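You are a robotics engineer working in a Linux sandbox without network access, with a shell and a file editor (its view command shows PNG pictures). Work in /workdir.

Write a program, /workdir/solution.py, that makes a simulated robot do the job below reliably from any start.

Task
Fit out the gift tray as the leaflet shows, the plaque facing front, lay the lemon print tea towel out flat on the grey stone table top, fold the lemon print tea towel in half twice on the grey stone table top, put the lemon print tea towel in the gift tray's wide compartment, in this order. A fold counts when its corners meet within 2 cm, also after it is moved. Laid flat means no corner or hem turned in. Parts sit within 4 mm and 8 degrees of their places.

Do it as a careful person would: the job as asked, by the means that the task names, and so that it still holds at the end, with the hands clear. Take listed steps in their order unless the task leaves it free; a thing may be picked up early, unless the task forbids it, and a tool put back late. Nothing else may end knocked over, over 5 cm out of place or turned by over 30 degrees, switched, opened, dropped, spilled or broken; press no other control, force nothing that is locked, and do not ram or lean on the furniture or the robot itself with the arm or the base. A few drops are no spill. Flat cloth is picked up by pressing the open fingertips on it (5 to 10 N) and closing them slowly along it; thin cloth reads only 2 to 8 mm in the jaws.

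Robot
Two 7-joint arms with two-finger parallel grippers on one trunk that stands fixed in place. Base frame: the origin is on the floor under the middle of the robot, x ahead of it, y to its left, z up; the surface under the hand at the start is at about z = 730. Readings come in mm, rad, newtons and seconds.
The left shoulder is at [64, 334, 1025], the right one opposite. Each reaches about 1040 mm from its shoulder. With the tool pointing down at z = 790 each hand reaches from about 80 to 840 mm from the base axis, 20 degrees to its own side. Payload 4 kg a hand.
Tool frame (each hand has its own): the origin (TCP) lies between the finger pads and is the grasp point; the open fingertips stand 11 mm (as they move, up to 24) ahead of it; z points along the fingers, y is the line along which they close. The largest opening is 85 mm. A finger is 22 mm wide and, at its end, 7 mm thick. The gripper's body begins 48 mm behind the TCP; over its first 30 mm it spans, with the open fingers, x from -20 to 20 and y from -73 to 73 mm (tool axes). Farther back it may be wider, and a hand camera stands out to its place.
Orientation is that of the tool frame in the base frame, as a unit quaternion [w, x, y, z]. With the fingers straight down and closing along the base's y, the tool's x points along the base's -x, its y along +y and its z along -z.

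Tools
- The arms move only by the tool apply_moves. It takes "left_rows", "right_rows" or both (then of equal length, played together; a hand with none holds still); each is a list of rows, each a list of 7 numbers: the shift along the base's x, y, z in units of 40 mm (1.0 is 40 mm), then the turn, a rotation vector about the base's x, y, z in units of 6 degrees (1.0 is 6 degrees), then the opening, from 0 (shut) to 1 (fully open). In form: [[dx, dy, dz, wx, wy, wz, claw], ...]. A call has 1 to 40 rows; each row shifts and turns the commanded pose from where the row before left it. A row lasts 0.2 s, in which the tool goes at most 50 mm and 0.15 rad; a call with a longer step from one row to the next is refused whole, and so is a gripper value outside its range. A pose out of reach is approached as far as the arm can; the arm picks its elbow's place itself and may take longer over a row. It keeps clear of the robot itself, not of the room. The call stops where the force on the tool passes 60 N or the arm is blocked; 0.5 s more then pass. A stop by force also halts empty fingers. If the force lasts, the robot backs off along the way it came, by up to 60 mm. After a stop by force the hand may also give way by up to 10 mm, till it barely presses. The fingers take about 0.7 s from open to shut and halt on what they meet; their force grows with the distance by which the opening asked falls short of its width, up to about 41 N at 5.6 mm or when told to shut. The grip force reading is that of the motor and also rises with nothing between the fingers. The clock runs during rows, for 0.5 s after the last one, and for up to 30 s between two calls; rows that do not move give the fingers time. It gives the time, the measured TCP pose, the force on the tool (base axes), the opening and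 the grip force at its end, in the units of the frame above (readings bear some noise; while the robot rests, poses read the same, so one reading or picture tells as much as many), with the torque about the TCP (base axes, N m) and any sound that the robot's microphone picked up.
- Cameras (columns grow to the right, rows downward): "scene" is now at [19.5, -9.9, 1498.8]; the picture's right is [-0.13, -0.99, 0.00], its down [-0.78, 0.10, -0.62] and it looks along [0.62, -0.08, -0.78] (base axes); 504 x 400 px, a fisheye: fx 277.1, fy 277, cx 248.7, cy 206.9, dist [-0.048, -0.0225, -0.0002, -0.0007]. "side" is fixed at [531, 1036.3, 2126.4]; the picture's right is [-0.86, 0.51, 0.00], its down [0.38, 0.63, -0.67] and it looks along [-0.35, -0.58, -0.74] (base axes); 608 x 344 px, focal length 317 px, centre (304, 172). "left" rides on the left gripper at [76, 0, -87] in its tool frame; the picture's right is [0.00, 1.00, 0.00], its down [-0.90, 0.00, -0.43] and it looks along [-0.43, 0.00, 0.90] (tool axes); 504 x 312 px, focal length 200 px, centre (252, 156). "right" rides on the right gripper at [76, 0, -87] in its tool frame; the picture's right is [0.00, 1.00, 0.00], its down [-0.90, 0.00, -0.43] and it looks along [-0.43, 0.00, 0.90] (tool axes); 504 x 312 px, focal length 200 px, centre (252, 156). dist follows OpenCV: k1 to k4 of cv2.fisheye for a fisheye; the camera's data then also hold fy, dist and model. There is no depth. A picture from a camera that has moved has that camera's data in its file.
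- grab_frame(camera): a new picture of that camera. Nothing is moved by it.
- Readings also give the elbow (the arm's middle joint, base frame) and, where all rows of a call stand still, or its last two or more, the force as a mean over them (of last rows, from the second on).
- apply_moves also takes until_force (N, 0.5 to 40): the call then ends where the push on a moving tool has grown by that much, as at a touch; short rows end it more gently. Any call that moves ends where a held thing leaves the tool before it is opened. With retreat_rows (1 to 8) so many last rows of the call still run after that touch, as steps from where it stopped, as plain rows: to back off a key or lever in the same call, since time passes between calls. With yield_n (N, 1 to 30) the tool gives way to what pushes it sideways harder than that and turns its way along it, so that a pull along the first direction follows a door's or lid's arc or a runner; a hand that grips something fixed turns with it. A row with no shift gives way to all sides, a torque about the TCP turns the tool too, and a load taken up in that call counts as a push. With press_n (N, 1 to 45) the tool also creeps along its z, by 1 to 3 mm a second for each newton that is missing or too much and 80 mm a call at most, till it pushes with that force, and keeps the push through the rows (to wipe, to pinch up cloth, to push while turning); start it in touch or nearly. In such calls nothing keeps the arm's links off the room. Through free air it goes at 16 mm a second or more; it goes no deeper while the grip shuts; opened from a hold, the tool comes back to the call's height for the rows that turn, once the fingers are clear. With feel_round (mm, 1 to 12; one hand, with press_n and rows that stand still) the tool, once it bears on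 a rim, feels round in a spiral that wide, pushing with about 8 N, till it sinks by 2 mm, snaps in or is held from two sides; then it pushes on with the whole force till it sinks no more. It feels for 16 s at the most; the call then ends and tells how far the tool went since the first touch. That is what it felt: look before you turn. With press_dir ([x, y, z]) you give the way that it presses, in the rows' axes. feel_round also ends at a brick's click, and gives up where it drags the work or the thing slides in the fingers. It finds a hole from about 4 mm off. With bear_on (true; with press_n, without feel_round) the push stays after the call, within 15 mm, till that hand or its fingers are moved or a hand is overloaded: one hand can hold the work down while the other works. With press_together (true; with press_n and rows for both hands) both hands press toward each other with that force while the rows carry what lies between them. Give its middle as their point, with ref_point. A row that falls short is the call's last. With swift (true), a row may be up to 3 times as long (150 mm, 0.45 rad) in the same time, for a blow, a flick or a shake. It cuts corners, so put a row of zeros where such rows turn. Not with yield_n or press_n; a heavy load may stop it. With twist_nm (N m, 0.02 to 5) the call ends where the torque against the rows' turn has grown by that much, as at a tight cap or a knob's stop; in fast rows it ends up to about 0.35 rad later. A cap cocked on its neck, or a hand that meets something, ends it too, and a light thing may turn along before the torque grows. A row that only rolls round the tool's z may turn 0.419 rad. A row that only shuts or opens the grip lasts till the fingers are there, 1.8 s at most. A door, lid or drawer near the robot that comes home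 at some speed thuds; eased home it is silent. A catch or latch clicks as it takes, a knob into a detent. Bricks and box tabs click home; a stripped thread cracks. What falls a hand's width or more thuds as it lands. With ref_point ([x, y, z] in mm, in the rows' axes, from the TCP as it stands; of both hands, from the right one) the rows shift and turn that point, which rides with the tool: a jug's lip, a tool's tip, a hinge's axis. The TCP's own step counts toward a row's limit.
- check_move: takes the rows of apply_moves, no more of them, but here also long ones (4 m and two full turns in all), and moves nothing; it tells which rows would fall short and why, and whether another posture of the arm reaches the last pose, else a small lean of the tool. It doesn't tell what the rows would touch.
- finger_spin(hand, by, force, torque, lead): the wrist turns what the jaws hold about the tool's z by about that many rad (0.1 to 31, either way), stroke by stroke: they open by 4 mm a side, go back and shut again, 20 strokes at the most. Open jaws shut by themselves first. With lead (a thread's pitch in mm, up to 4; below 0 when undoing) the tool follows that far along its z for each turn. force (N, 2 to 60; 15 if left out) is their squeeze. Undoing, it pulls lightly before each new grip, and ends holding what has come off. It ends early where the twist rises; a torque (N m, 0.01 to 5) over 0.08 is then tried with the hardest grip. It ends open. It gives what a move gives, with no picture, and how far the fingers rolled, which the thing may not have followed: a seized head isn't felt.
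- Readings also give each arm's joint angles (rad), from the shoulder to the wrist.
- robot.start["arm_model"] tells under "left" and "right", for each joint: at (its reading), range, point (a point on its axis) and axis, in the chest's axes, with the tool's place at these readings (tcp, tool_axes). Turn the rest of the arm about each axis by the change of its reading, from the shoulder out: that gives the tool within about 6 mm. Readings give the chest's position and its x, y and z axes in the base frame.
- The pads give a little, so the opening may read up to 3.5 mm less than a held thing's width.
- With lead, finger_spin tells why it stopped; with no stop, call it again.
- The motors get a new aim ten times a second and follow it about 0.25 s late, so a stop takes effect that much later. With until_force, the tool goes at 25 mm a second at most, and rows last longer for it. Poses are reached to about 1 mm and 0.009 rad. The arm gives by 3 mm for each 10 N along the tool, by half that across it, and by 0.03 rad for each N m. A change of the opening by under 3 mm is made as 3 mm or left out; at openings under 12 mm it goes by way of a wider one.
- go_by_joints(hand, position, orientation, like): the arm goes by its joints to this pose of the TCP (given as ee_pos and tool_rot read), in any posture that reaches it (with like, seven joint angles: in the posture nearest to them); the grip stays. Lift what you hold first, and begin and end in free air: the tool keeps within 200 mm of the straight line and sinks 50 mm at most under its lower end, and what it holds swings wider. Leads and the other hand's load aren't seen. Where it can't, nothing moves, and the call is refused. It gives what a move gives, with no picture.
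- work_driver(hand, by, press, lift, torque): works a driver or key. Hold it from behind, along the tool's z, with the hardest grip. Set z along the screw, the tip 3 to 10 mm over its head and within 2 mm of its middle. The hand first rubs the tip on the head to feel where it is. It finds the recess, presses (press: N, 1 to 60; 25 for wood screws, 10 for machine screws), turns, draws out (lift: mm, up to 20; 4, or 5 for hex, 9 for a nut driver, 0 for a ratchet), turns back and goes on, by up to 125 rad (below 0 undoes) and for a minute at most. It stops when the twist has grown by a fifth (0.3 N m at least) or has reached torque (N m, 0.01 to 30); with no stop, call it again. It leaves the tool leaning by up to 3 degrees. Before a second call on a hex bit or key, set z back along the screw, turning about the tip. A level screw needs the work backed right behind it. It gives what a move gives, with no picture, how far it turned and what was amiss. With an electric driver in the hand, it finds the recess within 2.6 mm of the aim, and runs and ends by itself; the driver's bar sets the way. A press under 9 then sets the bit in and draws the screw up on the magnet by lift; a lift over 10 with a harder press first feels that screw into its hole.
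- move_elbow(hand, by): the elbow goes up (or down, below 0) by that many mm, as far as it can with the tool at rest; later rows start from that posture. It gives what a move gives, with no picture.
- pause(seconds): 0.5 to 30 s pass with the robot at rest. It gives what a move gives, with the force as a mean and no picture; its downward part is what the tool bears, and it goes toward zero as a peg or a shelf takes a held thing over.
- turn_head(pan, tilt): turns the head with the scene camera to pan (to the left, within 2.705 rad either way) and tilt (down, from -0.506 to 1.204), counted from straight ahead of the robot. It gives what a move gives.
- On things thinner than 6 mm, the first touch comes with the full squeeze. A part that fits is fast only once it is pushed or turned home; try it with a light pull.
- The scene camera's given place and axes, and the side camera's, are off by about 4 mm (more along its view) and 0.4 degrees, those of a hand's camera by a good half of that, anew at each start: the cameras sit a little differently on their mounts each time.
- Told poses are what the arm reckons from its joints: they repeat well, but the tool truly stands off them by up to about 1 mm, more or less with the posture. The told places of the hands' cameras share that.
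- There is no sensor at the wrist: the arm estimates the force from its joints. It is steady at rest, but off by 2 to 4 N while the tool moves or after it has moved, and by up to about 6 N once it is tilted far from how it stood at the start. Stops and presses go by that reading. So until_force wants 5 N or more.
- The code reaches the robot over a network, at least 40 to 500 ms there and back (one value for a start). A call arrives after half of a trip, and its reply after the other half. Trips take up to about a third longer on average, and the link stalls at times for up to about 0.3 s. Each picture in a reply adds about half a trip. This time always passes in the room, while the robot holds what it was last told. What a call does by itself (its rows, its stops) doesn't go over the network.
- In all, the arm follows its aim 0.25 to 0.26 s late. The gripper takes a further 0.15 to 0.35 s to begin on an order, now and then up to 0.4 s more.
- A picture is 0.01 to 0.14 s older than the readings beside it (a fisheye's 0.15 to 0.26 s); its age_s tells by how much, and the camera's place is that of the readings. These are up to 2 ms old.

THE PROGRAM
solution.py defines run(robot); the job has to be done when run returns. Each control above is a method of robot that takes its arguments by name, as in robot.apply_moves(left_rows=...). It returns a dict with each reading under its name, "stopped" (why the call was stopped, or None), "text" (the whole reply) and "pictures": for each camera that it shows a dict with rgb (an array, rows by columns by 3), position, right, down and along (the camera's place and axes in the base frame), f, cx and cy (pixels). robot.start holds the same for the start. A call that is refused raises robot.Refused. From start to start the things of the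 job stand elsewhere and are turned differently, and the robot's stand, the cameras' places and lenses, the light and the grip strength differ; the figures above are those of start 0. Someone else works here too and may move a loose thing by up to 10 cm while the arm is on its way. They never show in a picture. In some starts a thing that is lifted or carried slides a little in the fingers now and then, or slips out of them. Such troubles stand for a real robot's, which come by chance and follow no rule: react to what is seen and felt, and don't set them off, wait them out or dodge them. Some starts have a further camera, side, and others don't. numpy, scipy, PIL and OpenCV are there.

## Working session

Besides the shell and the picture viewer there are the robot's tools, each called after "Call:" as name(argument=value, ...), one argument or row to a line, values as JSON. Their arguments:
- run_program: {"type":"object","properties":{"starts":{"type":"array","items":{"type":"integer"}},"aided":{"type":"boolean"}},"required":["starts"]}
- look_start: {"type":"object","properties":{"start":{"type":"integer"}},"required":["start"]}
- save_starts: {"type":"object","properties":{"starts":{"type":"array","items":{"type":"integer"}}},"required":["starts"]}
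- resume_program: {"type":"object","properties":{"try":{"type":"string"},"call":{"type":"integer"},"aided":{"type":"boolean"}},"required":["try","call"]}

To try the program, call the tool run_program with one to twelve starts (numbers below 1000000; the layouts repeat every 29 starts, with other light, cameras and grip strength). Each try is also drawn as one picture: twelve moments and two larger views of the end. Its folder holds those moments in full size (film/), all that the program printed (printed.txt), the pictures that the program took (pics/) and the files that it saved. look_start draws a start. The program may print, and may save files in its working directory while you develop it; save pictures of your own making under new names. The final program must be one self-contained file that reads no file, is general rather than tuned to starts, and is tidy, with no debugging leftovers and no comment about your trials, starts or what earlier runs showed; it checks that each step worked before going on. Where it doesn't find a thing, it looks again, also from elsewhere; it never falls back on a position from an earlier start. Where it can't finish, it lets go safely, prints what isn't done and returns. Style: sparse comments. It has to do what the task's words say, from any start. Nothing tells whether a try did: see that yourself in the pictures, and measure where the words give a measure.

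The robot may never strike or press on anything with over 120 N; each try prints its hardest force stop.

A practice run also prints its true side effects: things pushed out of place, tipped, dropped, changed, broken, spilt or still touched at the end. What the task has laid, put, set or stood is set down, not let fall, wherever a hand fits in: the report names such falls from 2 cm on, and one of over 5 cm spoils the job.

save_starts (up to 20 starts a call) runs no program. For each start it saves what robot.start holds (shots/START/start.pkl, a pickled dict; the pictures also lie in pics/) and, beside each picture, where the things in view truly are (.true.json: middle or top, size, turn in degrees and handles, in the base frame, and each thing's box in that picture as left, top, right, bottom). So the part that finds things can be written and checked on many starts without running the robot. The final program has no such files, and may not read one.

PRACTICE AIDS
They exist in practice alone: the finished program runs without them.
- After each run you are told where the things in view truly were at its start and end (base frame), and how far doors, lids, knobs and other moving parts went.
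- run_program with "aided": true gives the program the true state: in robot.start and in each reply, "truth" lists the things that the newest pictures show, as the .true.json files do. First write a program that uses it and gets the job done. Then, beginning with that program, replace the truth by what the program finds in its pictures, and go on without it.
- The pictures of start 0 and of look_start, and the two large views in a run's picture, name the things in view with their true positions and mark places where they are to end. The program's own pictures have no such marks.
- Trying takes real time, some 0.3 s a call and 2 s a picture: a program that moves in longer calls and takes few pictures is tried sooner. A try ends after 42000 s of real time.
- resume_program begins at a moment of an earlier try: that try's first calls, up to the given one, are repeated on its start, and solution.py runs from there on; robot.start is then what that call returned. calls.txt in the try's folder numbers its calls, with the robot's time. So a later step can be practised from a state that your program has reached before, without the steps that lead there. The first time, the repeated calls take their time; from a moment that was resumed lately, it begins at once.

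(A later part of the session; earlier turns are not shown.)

```bash
cd /workdir && cat src/t_cloth.py src/u_towel.py
```

```text
LONG, SHORT = 450.0, 320.0
STITCH, INSET, FLAP = 3.0, 17.0, 53.0


def left_of(d):
    return np.cross(UP, d)


def unburnt(pic):
    """The picture with what is too bright for the camera counted as very bright."""
    colour = pic["colour"].copy()
    burnt = pic["rgb"][..., :2].min(-1) >= 249
    colour[burnt] *= np.maximum(1.35 / colour[burnt, :1], 1)
    return dict(pic, colour=colour)


def cloth_mask(colour, usable, step):
    """The towel and its stripe. Where glare takes the cream away, cloth is what is lighter than the table nearby."""
    light, yellow, red = tints(colour, 0.7)
    cream = opened((yellow > 0.13) & (red < 0.045) & (light > 0.3) & usable, 1)
    lemon = opened((yellow > 0.45) & (red < 0.03 + 0.08 * yellow) & usable, 1)
    bare = (usable & ~near(cream | (yellow < -0.16), 35 / step) & (light > 0.6)).astype(np.float32)
    ground = cv2.GaussianBlur(colour[..., 0] * bare, (0, 0), 25 / step) + 1e-4
    ground /= cv2.GaussianBlur(bare, (0, 0), 25 / step) + 1e-4
    bright = (colour[..., 0] > 1.13 * np.maximum(ground, 1)) & usable
    around = cv2.morphologyEx(colour[..., 0], cv2.MORPH_CLOSE, disc(9 / step))
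    stripe = (yellow < 0.03) & (colour[..., 0] < 0.72 * around) & closed(cream | bright, 9 / step)
    stripe |= (yellow < -0.2) & usable & near(cream | bright, 7 / step)
    glare = bright & (near(stripe, 11 / step) | near(lemon, 24 / step))
    parts = [b for b in blobs(closed(cream | stripe | lemon | glare, 2)) if (b & lemon).sum() > 300 / step ** 2]
    if not parts:
        raise Trouble("the towel is not in view")
    mask = opened(ndimage.binary_fill_holes(parts[0]), 2)
    return mask, stripe & mask


def outline_of(sheet, mask):
    """Evenly spaced points round a mask, with the mask to their left."""
    rim = max(cv2.findContours(mask.astype(np.uint8), cv2.RETR_EXTERNAL, cv2.CHAIN_APPROX_NONE)[0], key=len)
    line = sheet.point(ndimage.gaussian_filter1d(rim[:, 0, ::-1].astype(float), 1.5, axis=0, mode="wrap"))
    if np.cross(line, np.roll(line, -1, 0))[:, 2].sum() < 0:
        line = line[::-1]
    line = np.vstack([line, line[:1]])
    arc = np.r_[0, np.cumsum(np.linalg.norm(np.diff(line, axis=0), axis=1))]
    return np.stack([np.interp(np.arange(0, arc[-1], STITCH), arc, line[:, i]) for i in range(3)], 1)


class Nook:
    """A point of the outline with the ways onward and back from it; true for a corner of the towel itself."""

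    def __init__(self, index, tip, onward, back, true):
        self.index, self.tip, self.onward, self.back, self.true = index, tip, onward, back, true
        self.inward = unit(onward + back + 0.2 * left_of(onward - back))


class Line:
    """Two points to hang the towel from, left and right as seen toward its nearer end, with the flap between them and that end."""

    def __init__(self, left, right, flap, cost):
        self.ends, self.flap, self.cost = (left, right), flap, cost
        wide = norm(left - right) > SHORT + 10
        self.width, self.length = (LONG, SHORT) if wide else (SHORT, LONG)


class Cloth:
    """The towel as it shows from above: its outline, where that is a hem with its blue stripe, and its corners."""

    def __init__(self, sheet, colour, seen, allowed):
        self.sheet, self.colour, self.seen = sheet, colour, seen
        self.mask, self.stripe = cloth_mask(colour, seen & allowed, sheet.step)
        self.area = self.mask.sum() * sheet.step ** 2
        self.middle = sheet.points[self.mask].mean(0)
        self.depth = cv2.distanceTransform(self.mask.astype(np.uint8), cv2.DIST_L2, 5) * sheet.step
        self.outline = outline_of(sheet, self.mask)
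        way = unit(self.shifted(4) - self.shifted(-4))
        inside = self.outline + np.arange(5, 22, 1.5)[:, None, None] * left_of(way)
        striped = sheet.sample(self.stripe, inside).max(0) > 0.4
        self.hemmed = ndimage.uniform_filter1d(striped.astype(float), 11, mode="wrap") > 0.55
        a, b = unit(self.outline - self.shifted(-13)), unit(self.shifted(13) - self.outline)
        self.bend = np.degrees(np.arctan2(np.cross(a, b)[:, 2], (a * b).sum(1)))
        peaks = (self.bend > 52) & (self.bend == ndimage.maximum_filter1d(self.bend, 41, mode="wrap"))
        self.tips = [self.nook_at(k) for k in np.flatnonzero(peaks)]
        self.corners = [nook for nook in self.tips if nook.true]

    def shifted(self, count):
        return np.roll(self.outline, -count, 0)

    def nook_at(self, k):
        n, runs = len(self.outline), (np.arange(3, 24), -np.arange(3, 24))
        ways = [unit(self.outline[(k + run[15:]) % n].mean(0) - self.outline[(k + run[:5]) % n].mean(0)) for run in runs]
        true = min(self.hemmed[(k + run) % n].mean() for run in runs) > 0.7
        return Nook(k, self.outline[k], *ways, bool(true))

    def hem_lines(self):
        """For each end of the towel, the line nearest to it that joins two straight hems, if there is one."""
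        spots = np.flatnonzero(ndimage.minimum_filter1d(self.hemmed, 19, mode="wrap") & (abs(self.bend) < 16))
        points, ways = self.outline[spots], unit(self.shifted(10) - self.shifted(-10))[spots]
        along, across = (np.einsum("knx,kx->kn", self.outline - points[:, None], axis) for axis in (ways, left_of(ways)))
        ahead, behind = ((sense * along * (across < 45)).max(1) for sense in (1, -1))
        chords, forward = points - points[:, None], unit(ways[:, None] - ways)
        skew = abs((unit(chords) * forward).sum(-1))
        fits = (ways @ ways.T < -0.85) & ((chords * left_of(forward)).sum(-1) > 220) & (skew < 0.2)
        fits &= (np.minimum(ahead[:, None], behind) >= FLAP) & (np.maximum(ahead[:, None], behind) < 0.36 * (ahead + behind))
        while fits.any():
            i, j = np.unravel_index(np.where(fits, ahead[:, None] + behind + 100 * skew, np.inf).argmin(), fits.shape)
            end = np.roll(self.hemmed, -spots[i])[:(spots[j] - spots[i]) % len(self.outline)]
            sharp = sum(norm(corner.tip - points[k]) < 80 and self.blunt(corner) < 10 for corner in self.corners for k in (i, j))
            flap = max(ahead[i], behind[j])
            yield Line(*(points[k] + INSET * left_of(ways[k]) for k in (j, i)), flap, flap / 20 - 2 * sharp - 3 * end.mean())
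            fits &= forward @ forward[i, j] < 0.7

    def tip_lines(self, opening):
        """Lines between two outermost points; good ones are long, have little cloth ahead and hems behind them."""
        n, run = len(self.outline), np.arange(5, 40)
        for j, i in {tuple(int(np.argmax(self.outline @ direction(yaw + off))) for off in (50, -50)) for yaw in range(0, 360, 15)}:
            left, right = self.outline[[j, i]]
            forward = left_of(unit(right - left))
            worth = min(norm(left - right), SHORT) - max(norm(left - right) - LONG, 0) * 3 - 2 * ((self.outline - left) @ forward).max()
            worth += 90 * (self.hemmed[(j + run) % n].mean() + self.hemmed[i - run].mean())
            worth += 60 * sum(norm(corner.tip - tip) < 25 for corner in self.corners for tip in (left, right))
            yield Line(*(self.room_for(tip, forward, opening) for tip in (left, right)), 0, 20 - worth / 40)

    def room_for(self, tip, closing, opening):
        """The point nearest to a tip at which both open fingertips stand on the cloth."""
        grid = np.stack(np.meshgrid(np.arange(-90, 91, 2.0), np.arange(-90, 91, 2.0), [0.0]), -1).reshape(-1, 3)
        feet = np.array([s * (opening / 2 + 6) * closing + t * 9 * left_of(closing) for s in (-1, 1) for t in (-1, 1)])
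        depth = self.sheet.sample(self.depth, tip + grid[:, None] + feet).min(1)
        return tip + grid[np.argmin(np.linalg.norm(grid, axis=1) + 1000 * (depth < 2))]

    def box(self):
        """The least rectangle round the outline: its frame, with y the axis nearer to the base's y, and its size."""
        middle, size, angle = cv2.minAreaRect(self.outline[:, :2].astype(np.float32))
        quarters = int(round(angle / 90))
        return Place(at(middle, self.middle[2]), angle - 90 * quarters), np.roll(size, quarters)

    def quad(self):
        """The four outermost points: near right, far right, far left, near left."""
        flat = self.box()[0].into(self.outline)
        return self.outline[np.argmax(flat[:, :2] @ np.array([[-1, 1, 1, -1], [-1, -1, 1, 1]]), 0)]

    def rim(self, point, inward):
        """Where the line through a point close to the outline crosses it."""
        line = self.outline - point
        close = (abs(line @ left_of(inward)) < 9) & (abs(line @ inward) < 60)
        return point + inward * (np.median(line[close] @ inward) if close.any() else 0)

    def across(self, a, b, inset):
        """On the line through two points close to the outline, the two that lie this far within it."""
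        return np.array([self.rim(p, unit(q - p)) + inset * unit(q - p) for p, q in ((a, b), (b, a))])

    def blunt(self, corner):
        """How far a corner stays behind the point where its two hems would meet."""
        n = len(self.outline)
        a, b = (self.outline[(corner.index + run) % n].mean(0) for run in (np.arange(8, 24), -np.arange(8, 24)))
        normals = np.array([left_of(corner.onward), left_of(corner.back)])[:, :2]
        meet = np.linalg.lstsq(normals, [normals[0] @ a[:2], normals[1] @ b[:2]], rcond=None)[0]
        return float((corner.tip[:2] - meet) @ corner.inward[:2])

    def lies_flat(self):
        if len(self.corners) != 4 or self.hemmed.mean() < 0.98 or self.area < 0.92 * LONG * SHORT:
            return False
        sides = sorted(norm(a.tip - b.tip) for a, b in zip(self.corners, self.corners[1:] + self.corners[:1]))
        return min(np.divide(sides, [SHORT, SHORT, LONG, LONG])) > 0.96 and max(map(self.blunt, self.corners)) < 10


PINCH = 50.0
RIDGE = 19.0
DOWN = [0, 0, -1]
SIDE = {"left": 1, "right": -1}


def drape(start, end, hang):
    """(ahead, height, roll) for fingertips that draw what hangs under them over the table till it lies."""
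    drag = end - start - hang
    return [(start, hang + 50, 0), (start + 5, hang + 22, 0), (start + 0.8 * drag + 8, hang - 22, 0),
            (end - 0.5 * hang, 0.48 * hang, 0), (end - 40, 32, 0), (end - 12, 14, 0), (end, 5, 0)]


def sweep(end, flap):
    """The last of a drape with a flap ahead of the fingers: back while that comes down, then on till the cloth is taut."""
    return [(end - 0.35 * flap, flap + 14, 0), (end - 0.9 * flap - 10, 0.62 * flap, 0), (end - 1.5 * flap - 12, 8, 0),
            (end, 7, 0), (end + 8, 3, 0)]


class Lift:
    """Both hands go up from their pinches, swing round, and follow a path (ahead, height, roll) in a frame."""

    def __init__(self, tips, yaws, swing, place, path):
        self.tips, self.yaws, self.swing, self.place, self.path = tips, yaws, swing, place, path
        self.top = place.out([path[0][0], 0, path[0][1]])
        self.middle = (tips["left"] + tips["right"]) / 2

    def stops(self, span, centres):
        arms = {h: tip - self.middle if span is None else unit(tip - self.middle) * span / 2 for h, tip in self.tips.items()}
        return {h: [(centre + turn(UP, turned) @ arms[h], self.yaws[h] + turned,
                     np.radians(roll) * direction(self.place.yaw + 90 + turned - self.swing)) for centre, turned, roll in centres]
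                for h in HANDS}

    def rise(self, span=None, roll=0.0, shares=(0.05, 0.95, 1)):
        return self.stops(span, [(at(self.middle, self.middle[2] + t * (self.top - self.middle)[2]), 0, (1 - t) * roll) for t in shares])

    def onward(self, span=None):
        way = at(self.top - self.middle, 0)
        shares = np.sin(np.linspace(0, np.pi / 2, int(max(norm(way) / 19, abs(self.swing) / 4.5, 3)))) ** 2
        centres = [(self.top - (1 - t) * way, t * self.swing, 0) for t in shares]
        centres += [(self.place.out([ahead, 0, height]), self.swing, roll) for ahead, height, roll in self.path[:1] * 7 + self.path]
        return self.stops(span, centres)


class Clother(Slider):
    """Pinches, carries and lays down cloth."""

    def front(self, u, shift=0.0, low=60.0, high=345.0, yaw=0.0):
        """A place on the table in front of the robot, as far as these bounds along the table allow."""
        return self.table.inner([u, np.clip(self.table.into([460, 0, 0])[1] + shift, low, high), 0], yaw)

    @property
    def bed(self):
        return self.front(230)

    def wait(self, h):
        """Holds a hand up beside the bed, over the table."""
        spot = self.bed.out([60, SIDE[h] * 340, 300])
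        self.travel(h, *self.holding(h, spot, self.arm[h].azimuth(spot)), self.floor() + 200, JAW)

    def cloth_seen(self, h, target, distance, yaws, whole=True):
        """Looks at the towel from above; from further places too if the whole is wanted and some is not clear."""
        sheet = Sheet(self.table, (-40, -340), (620, 640), 1.5)
        allowed = (self.room(sheet.points + 2 * UP) > 0) | (self.table.into(sheet.points)[..., 0] < 1)
        pics, cloth = [], None
        for attempt in range(4):
            pics.append(unburnt(self.look(h, target, distance, yaws)))
            try:
                cloth = Cloth(sheet, *sheet.draw(pics, 3), allowed)
            except Trouble:
                target = self.bed.out([0, 220 * (-1) ** attempt, 0])
                continue
            rim = near(cloth.mask, 4) & (cloth.depth < 6)
            hidden = rim & (~cloth.seen | (sheet.glare(cloth.colour) > 1.17) & (attempt == 0))
            if hidden.sum() < 25 or not whole:
                break
            target = self.bed.into(sheet.points[blobs(hidden)[0]].mean(0))
            target = self.bed.out(np.clip(target, [-110, -220, 0], [210, 160, 0]))
        if cloth is None:
            raise Trouble("the towel is not found")
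        return cloth

    def view_bed(self, target=None, distance=440.0):
        p, R = self.aim["left"]
        if self.apart({"left": (at(p, max(p[2], self.floor() + 200)), R), "right": self.aim["right"]}) < 25:
            self.wait("right")
        self.wait("left")
        return self.cloth_seen("right", self.bed.origin if target is None else target, distance, self.bed.yaw + np.array([0, -15, 15]))

    def holding(self, h, tip, yaw, lean=(0, 0, 0), level=False):
        """The pose with the fingertips at a point; level keeps both tips equally high."""
        R = joined(yaw, lean)
        p, R = self.arm[h].eased(tip, R, TIP, R[:, 1] if level else None, 50 if level else 76)
        if not level and tip[2] < self.floor() + 12:
            even = self.holding(h, tip, yaw, R[:, 1] * (R[:, 1] @ lean), True)
            if self.arm[h].strain(*even) < 0.8 and even[1][2, 0] > -0.5:
                return even
        low = p[2] + TIP * R[2, 2] - 11 * abs(R[2, 0]) - 7 * abs(R[2, 1]) - self.floor()
        return p + max(0, -low) * UP, R

    def tip(self, h):
        p, R = self.aim[h]
        return p + TIP * R[:, 2]

    def yaw(self, h):
        return split(self.aim[h][1])[0]

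    def pinch_cost(self, h, tip, yaw, opening=PINCH, lean=(0, 0, 0)):
        p, R = self.holding(h, at(tip, self.floor()), yaw, lean, True)
        if R[2, 0] < -0.5:
            return np.inf, (p, R)
        return self.cost(h, p, R, opening, room=15) + 3 * (1 + R[2, 2]), (p, R)

    def approach(self, poses, opening, gap=20.0):
        for h, (p, R) in poses.items():
            self.travel(h, p + gap * UP, R, self.floor() + 130 * (norm(self.pos(h) - p) > 70), opening)

    def pinch(self, poses, opening):
        """Pinches the cloth under these poses."""
        self.approach(poses, opening, 28)
        for h, (p, _) in poses.items():
            self.touch(h, p - 14 * UP)
        claws = np.r_[1, 1, np.linspace(1, 0, int(opening / 4.5) + 1), 0, 0] * opening / JAW
        self.play({h: [(at(p, self.aim[h][0][2]), R, claw) for claw in claws] for h, (p, R) in poses.items()}, press_n=8, press_dir=DOWN)

    def let_go(self, hands, opening=PINCH, stroke=None, rise=90.0):
        """Opens at the table and lifts clear. With a stroke, one finger stays and the other wipes the pinched ridge out that way."""
        if stroke is None:
            self.grip(hands, opening, rows=2)
        else:
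            steps = list(zip((0, 0, 0, 0.33, 0.67, 1, 1, 1), (0, 0, 0, 0, 0.2, 0.5, 0.8, 1)))
            self.play({h: [(self.aim[h][0] + slid * opening / 2 * stroke, self.aim[h][1], t * opening / JAW) for t, slid in steps]
                       for h in hands}, press_n=4, press_dir=DOWN)
        self.move({h: [(self.aim[h][0] + z * UP, None) for z in (15, rise)] for h in hands}, step=25)

    def paired(self, stops):
        """Poses for both hands at their stops, leant apart as far as is needed to keep the arms clear of each other."""
        sideways = 3 * ramp(stops[0][0][2] - self.floor(), 50, 150)
        axis, options = left_of(unit(unit(stops[0][0] - stops[1][0]) + [0, sideways, 0])), []
        for angle in np.radians(range(0, 28, 3)):
            poses = {h: self.holding(h, tip, yaw, lean + SIDE[h] * angle * axis) for h, (tip, yaw, lean) in zip(HANDS, stops)}
            options.append((self.apart(poses), poses))
            if options[-1][0] > 38:
                break
        return max(options, key=lambda option: option[0])[1]

    def posed(self, ways):
        if len(ways) == 1:
            return {h: [self.holding(h, *stop) for stop in way] for h, way in ways.items()}
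        pairs = [self.paired(stops) for stops in zip(ways["left"], ways["right"])]
        return {h: [poses[h] for poses in pairs] for h in HANDS}

    def carry(self, ways, step=30.0, **options):
        """Moves fingertips that hold cloth through lists of (point, yaw, lean)."""
        stopped = self.move(self.posed(ways), step=step, **options)
        if min(self.width(h) for h in ways) < 0.4:
            raise Slipped("the towel slips out of the fingers")
        if stopped and not options:
            raise Trouble("the arms do not get through with the towel: " + stopped)
        return stopped

    def way_cost(self, ways):
        """Counts strain, lack of room, and how far the hands have to lean otherwise than wanted, most of all near the table."""
        poses, cost = self.posed(ways), 0
        for h in HANDS:
            for (p, R), (tip, yaw, lean) in zip(poses[h], ways[h]):
                off = (1 - R[:, 2] @ joined(yaw, lean)[:, 2]) * (12 if tip[2] < self.floor() + 60 else 2)
                cost = max(cost, self.cost(h, p, R, 10, room=15 - 11 * bool(lean.any())) + off)
        gap = min(self.apart(dict(zip(HANDS, pair))) for pair in zip(*poses.values()))
        return cost + (np.inf if gap < 25 else max(0, 1 - gap / 60))

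    def best_lift(self, pairs, lays, span=None):
        """The easiest way to lift by one of these pairs of points and to lay down by one of these (frame, path), with its cost.
        A pair's first point comes to lie on the frame's left."""
        lifts, best = [], (np.inf, None)
        for pair, hands in product(pairs, (HANDS, HANDS[::-1])):
            tips, ridge = dict(zip(hands, pair)), heading(pair[0] - pair[1])
            for sides in ((0, 180), (180, 180), (0, 0), (180, 0)):
                yaws = dict(zip(hands, ridge + np.array(sides)))
                costs, poses = zip(*(self.pinch_cost(h, tips[h], yaws[h]) for h in HANDS))
                for rank, (place, path) in enumerate(lays if self.apart(dict(zip(HANDS, poses))) > 20 else []):
                    lift = Lift(tips, yaws, wrap(place.yaw + 90 - ridge), place, path)
                    ways = {h: way[:1] + way[::-4] for h, way in lift.onward(span).items()}
                    twist = max(abs(wrap(yaw - self.arm[h].azimuth(p))) for h in HANDS for p, yaw, _ in ways[h])
                    lifts.append((sum(costs) + rank / 20 + (twist / 140) ** 8 + abs(lift.swing) / 300, lift, ways))
        for cost, lift, ways in sorted(lifts, key=lambda option: option[0]):
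            if cost < best[0]:
                best = min(best, (cost + self.way_cost(ways), lift), key=lambda option: option[0])
        return best

    def pinch_both(self, lift, openings, least=1.5):
        """Pinches with both hands, and anew with one that holds too little."""
        hands = HANDS[::-1]
        for opening in openings:
            self.pinch({h: self.pinch_cost(h, lift.tips[h], lift.yaws[h])[1] for h in hands}, opening)
            hands = [h for h in hands if self.width(h) < least]
            if not hands:
                return
            self.let_go(hands, opening, rise=28)
        raise Trouble("the fingers get no hold on the towel")

    def put_down(self):
        """Sets down whatever cloth a hand still holds."""
        for h in HANDS:
            self.aim[h] = self.pose(h)
        low = [h for h in HANDS if self.tip(h)[2] < self.floor() + 45]
        if low:
            self.let_go(low)
        holding = [h for h in HANDS if 0.4 < self.width(h) < 20]
        if len(holding) == 1:
            self.wait(other(holding[0]))
        if holding:
            span = min(norm(self.tip("left") - self.tip("right")), 300) if len(holding) > 1 else 160
            spots = {h: self.bed.out([-30, SIDE[h] * span / 2, 30]) for h in holding}
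            self.move(self.posed({h: [(at(spot, z), self.arm[h].azimuth(spot), np.zeros(3))
                                      for z in (max(self.tip(h)[2], spot[2] + 150), spot[2])] for h, spot in spots.items()}), step=30)
            self.let_go(holding)


class Spreader(Clother):
    """Spreads the towel: hung from a line near one end, as on a clothesline, it is drawn over the table and laid down."""

    def has_room(self, place, behind, length, width):
        """Whether a cloth lies on the table there, with nothing in its way from this far behind its middle."""
        lying = self.table.into(place.out(grid_of((-length / 2, length / 2), (-width / 2, width / 2), (0,))))
        swept = place.out(grid_of(np.linspace(-behind, length / 2, 9), np.linspace(-width / 2, width / 2, 7), (2,)))
        return lying[:, 0].min() > 15 and lying[:, 1].max() < TABLE_HALF - 20 and self.room(swept, ("tray", "board", "leaflet")).min() > 12

    def lays(self, line):
        held = max(line.flap, 30)
        start, end = -line.length / 2 - 75, line.length / 2 - held
        path = drape(start, end, line.length - held - RIDGE)
        if line.flap:
            path = [stop for stop in path if stop[1] > line.flap + 10] + sweep(end, line.flap - RIDGE)
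        yaws = (90, -90) if line.length == LONG else (0, 180)
        places = [self.front(240 if yaw == 0 else 205, shift, yaw=yaw) for shift in (0, 50, -50, 100) for yaw in yaws]
        return [(place, path) for place in places if self.has_room(place, -start, line.length, line.width)][:6]

    def next_lay(self, cloth):
        best = (np.inf, None, None)
        for line in sorted([*cloth.hem_lines(), *cloth.tip_lines(PINCH)], key=lambda line: line.cost)[:8]:
            if line.cost + 0.5 < best[0]:
                pairs = [line.ends] if line.flap else [line.ends, line.ends[::-1]]
                cost, lift = self.best_lift(pairs, self.lays(line), line.width - 2 * INSET)
                best = min(best, (line.cost + cost / 2, line, lift), key=lambda option: option[0])
        if best[1] is None:
            raise Trouble("the hands do not reach the towel together")
        return best[1:]

    def lay_anew(self, line, lift):
        self.pinch_both(lift, (PINCH, 58))
        self.carry(lift.rise(), 40)
        span, whole = norm(np.subtract(*line.ends)), line.width - 2 * INSET - 3
        if span < whole - 5:
            taut = self.carry(lift.rise(whole, shares=(1,)), 10, until_force=7)
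            span = norm(self.tip("left") - self.tip("right")) - 5 * bool(taut)
        self.carry(lift.onward(span))
        self.let_go(HANDS, PINCH, lift.place.R[:, 0] if line.flap else None)

    def spread(self, tries=12):
        for attempt in range(tries):
            cloth = self.view_bed()
            if cloth.lies_flat():
                return cloth
            try:
                self.lay_anew(*self.next_lay(cloth))
            except Trouble:
                self.put_down()
        raise Trouble("the towel does not come to lie flat")
```

```bash
cd /workdir && cat src/v_fold.py src/s_slide.py
```

```text
TWO_LAYERS = 3.6
DRAW, PACK_HANG = 144.0, 140.0
RELEASE = 23.0


def rolled(start, end, roll):
    """A drape that ends with the fingers pointing back along the cloth, so that its layers do not slide over each other."""
    path = drape(start, end, PACK_HANG)[:4] + [(end - 32, RELEASE + 18, 0), (end, RELEASE, 0)]
    return [(ahead, height, share * roll) for (ahead, height, _), share in zip(path, (0, 0, 0.2, 0.65, 1, 1))]


class Folder(Spreader):
    """Folds the spread towel: lifted along its middle line, the halves hang evenly and are laid down together."""

    pack = None

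    def lift_for(self, pairs, places, path):
        lift = self.best_lift(pairs, [(place, path) for place in places])[1]
        if lift is None:
            raise Trouble("the hands do not reach the towel together")
        return lift

    def first_fold(self, cloth):
        a, b, c, d = cloth.quad()
        pair, start, hang = cloth.across((a + d) / 2, (b + c) / 2, INSET), -LONG / 4 - 80, (LONG - PINCH) / 2
        places = [self.front(215, shift - 60 * sense, 50, 370 - 60 * sense, 90 * sense) for shift in (0, 50, 100) for sense in (1, -1)]
        places = [place for place in places if self.has_room(place, -start, LONG / 2, SHORT)]
        lift = self.lift_for([pair, pair[::-1]], places, drape(start, hang - LONG / 4, hang))
        self.pinch_both(lift, (PINCH, 58, 66))
        self.carry(lift.rise(), 24)
        self.carry(lift.onward(), 24)
        self.let_go(HANDS, 26)
        self.pack = lift.place

    def drawn_pinch(self, poses, lead, way, opening):
        """Pinches both layers: at the fold first, then at the open hems while the cloth is drawn along, so that the table lets the lower one go."""
        rear, closing = other(lead), np.r_[1, np.linspace(1, 0, 14), 0, 0, 0] * opening / JAW
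        row = lambda h, shift, claw: (at(poses[h][0], self.aim[h][0][2]) + shift * way, poses[h][1], claw)
        self.approach(poses, opening, 8)
        self.touch(lead, poses[lead][0] - 14 * UP)
        self.play({lead: [row(lead, 0.02 * k, claw) for k, claw in enumerate(closing)]}, press_n=6, press_dir=DOWN)
        for attempt in range(3):
            self.touch(rear, poses[rear][0] - 14 * UP)
            self.play({h: [row(h, DRAW * (k + 1) / len(closing), claw * (h == rear)) for k, claw in enumerate(closing)] for h in HANDS},
                      press_n=6, press_dir=DOWN)
            if self.width(rear) >= TWO_LAYERS:
                return
            self.move({h: [(poses[h][0] + shift * way + 3 * UP, None) for shift in (DRAW, 0)] for h in HANDS}, step=12)
            self.play({rear: [row(rear, 0, claw) for claw in closing[::-3]]}, press_n=4, press_dir=DOWN)
            self.go(rear, poses[rear][0] + 8 * UP, claw=opening / JAW)
        raise Trouble("the fingers do not get both layers")

    def second_fold(self, cloth, opening=57.0):
        a, b, c, d = cloth.quad()
        pair = cloth.across((c + d) / 2, (a + b) / 2, 21)
        way = unit(pair[0] - pair[1])
        way *= np.sign(way @ self.pack.R[:, 0])
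        place = self.front(150, 30, 100, 440)
        lift = self.lift_for([pair + DRAW * way], [place], rolled(-160, 60, 45))
        poses = {h: self.pinch_cost(h, lift.tips[h] - DRAW * way, lift.yaws[h])[1] for h in HANDS[::-1]}
        self.drawn_pinch(poses, max(HANDS, key=lambda h: lift.tips[h] @ way), way, opening)
        self.lay_pack(lift)

    def lay_pack(self, lift, roll=0.0):
        self.carry(lift.rise(roll=roll), 24)
        self.carry(lift.onward(), 24)
        upper = {h: R[:, 1] * np.sign(R[2, 1]) for h, (_, R) in self.aim.items()}
        self.play({h: [(p + t * 9 * upper[h], R, 26 / JAW) for t in (0, 0.01, 0.6, 1)] for h, (p, R) in self.aim.items()})
        self.move({h: [(p - 40 * R[:, 2] + z * UP, R) for z in (0, 50)] for h, (p, R) in self.aim.items()}, step=15)
        self.pack = lift.place

    def serving_place(self):
        """Where the tray stands to the right of the folded towel, its compartment toward it."""
        return self.table.inner([205, self.table.into(self.pack.origin)[1] - 345, 0], -112)

    def take_pack(self, lift, way, opening=44.0, height=7.5):
        pose = lambda h, gap, rise=0: (lift.tips[h] + gap / 2 * way + (height + tip_ahead(gap) - 1.5 + rise) * UP, tool(lift.yaws[h]))
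        self.approach({h: pose(h, opening) for h in HANDS[::-1]}, opening, 35)
        self.move({h: [pose(h, opening)] for h in HANDS}, step=15)
        gaps = list(np.linspace(opening, 0, 10))
        self.play({h: [(*pose(h, max(a, 5)), b / JAW) for a, b in zip(gaps + [0], gaps[1:] + [0, 0])] for h in HANDS})
        return 0

    def put_in_tray(self, cloth):
        a, b, c, d = cloth.quad()
        way, along = left_of(unit(b - c)), unit(c - b)
        pair = cloth.across(*(cloth.rim(end, -way) - 25 * way for end in (c - 22 * along, b + 22 * along)), 22)
        path = [(-115, PACK_HANG + 85, 0), (-110, PACK_HANG + 38, 0)] + rolled(-98, 57, 38)[1:]
        lift = self.lift_for([pair], [self.tray.inner([-46, 0, TRAY_FLOOR], 180)], path)
        self.lay_pack(lift, self.take_pack(lift, way))


TIP = 23.0
BOARD_HANDLES = [((60, -98, BOARD_TOP + 2), 90)]
TRAY_HANDLES = [((-146, 0, 16), 90), ((0, 134, 16), 0), ((0, -134, 16), 0)]


def straight(start, goal, point):
    yield [Place(start.origin + t * (goal.origin - start.origin), start.yaw + t * wrap(goal.yaw - start.yaw))
           for t in np.linspace(0, 1, 5)]


def trailing(start, goal, point):
    """Courses on which a thing held at a point follows like a trailer, so that it hardly twists the jaws."""
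    axle = -at(point, 0) * (115 / norm(point[:2])) ** 2
    need = goal.out(axle) - start.out(axle)
    for delay in (0, 0.5, 1):
        yaws = start.yaw + wrap(goal.yaw - start.yaw) * np.clip(np.linspace(0, 2, 13) - delay, 0, 1)
        ways = np.array([direction(yaw + heading(point)) for yaw in (yaws[1:] + yaws[:-1]) / 2])
        lengths = ways @ np.linalg.solve(ways.T @ ways + 0.5 * np.eye(3), need)
        rest = need - lengths @ ways
        steps = lengths[:, None] * ways + unit(rest) * min(norm(rest), 15 + abs(lengths).sum() / 5) / len(ways)
        yield [Place(p, yaw).inner(-axle) for p, yaw in zip(np.cumsum([start.out(axle), *steps], 0), yaws)]


def amiss(a, b):
    """How far two places differ; below 1 they count as the same."""
    return np.hypot(norm(a.origin - b.origin) / 28, wrap(a.yaw - b.yaw) / 13)


class Slider(Fitter):
    """Slides the empty board out of the way and the tray within reach of both hands, and both back again."""

    def course_cost(self, name, stops, goal):
        """Small for a short course to the goal that keeps the tray off the leaflet, the wall and what lies to its left."""
        cost = 6 * amiss(stops[-1], goal) / amiss(stops[0], goal) + sum(norm(a.origin - b.origin) for a, b in zip(stops, stops[1:])) / 200
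        if name == "tray":
            corners = np.array([stop.out(grid_of((-150, 0, 150), (-138, 0, 138), (3,))) for stop in stops + [goal]])
            gaps, reach = self.room(corners, ("room", "leaflet")).min(1), self.table.into(corners)[..., 1].max(1)
            cost += max(min(gaps[0], gaps[-1], 15) - gaps.min(), reach.max() - max(reach[0], reach[-1]) - 25, 0) / 2
        return cost

    def slide(self, name, start, goal, handles, courses):
        """Slides a thing by a handle to the goal, or half of the way where that is easier; gives its new place."""
        options, others = [], set(self.solids) - {"room", "leaflet"}
        for (point, yaw), share in product(handles, (1, 2)):
            for stops in (course[:len(course) // share + 1] for course in courses(start, goal, point)):
                base = self.course_cost(name, stops, goal)
                for side, pitch, h in product((0, 180), range(-40, 41, 10), HANDS):
                    R = tool(yaw + side, pitch)
                    way = [(stop.out(point + 11 * abs(R[2, 0]) * UP - TIP * R[:, 2]), stop.R @ R) for stop in stops]
                    cost = base + (pitch / 30) ** 2
                    if all(cost < option[0] for option in options):
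                        cost += self.cost(h, *way[0], 50, (name,), (0, 80)) + self.cost(h, *way[-1], 50, others, (0, 80))
                        options.append((cost + max(self.cost(h, *pose, 10, others) for pose in way), h, way, stops[-1]))
        cost, h, way, end = min(options, key=lambda option: option[0])
        if cost == np.inf:
            raise Trouble(f"the {name} cannot be reached")
        self.park(other(h), 30)
        self.travel(h, way[0][0] + 32 * UP, way[0][1], self.floor() + 130, 56)
        if not self.touch(h, way[0][0], 10):
            self.grip(h, 0)
        held = 3 < self.width(h) < 40
        if held:
            self.move({h: way[1:]}, step=18, swing=3)
        self.release(h)
        self.park(h, 30)
        return end if held else start

    def shift_board(self, goal):
        for attempt in range(6):
            self.set_board(self.board_in(self.gaze(self.board.origin)) or self.board)
            if amiss(self.board, goal) < 1:
                return
            self.set_board(self.slide("board", self.board, goal, BOARD_HANDLES, straight))
        raise Trouble("the board does not slide to its place")

    def shift_tray(self, goal):
        for attempt in range(6):
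            self.find_tray()
            for part in PARTS:
                self.note(part, self.seat(part))
            if amiss(self.tray, goal) < 1 + attempt / 8:
                return
            self.set_tray(self.slide("tray", self.tray, goal, TRAY_HANDLES, trailing))
        raise Trouble("the tray does not slide to its place")
```

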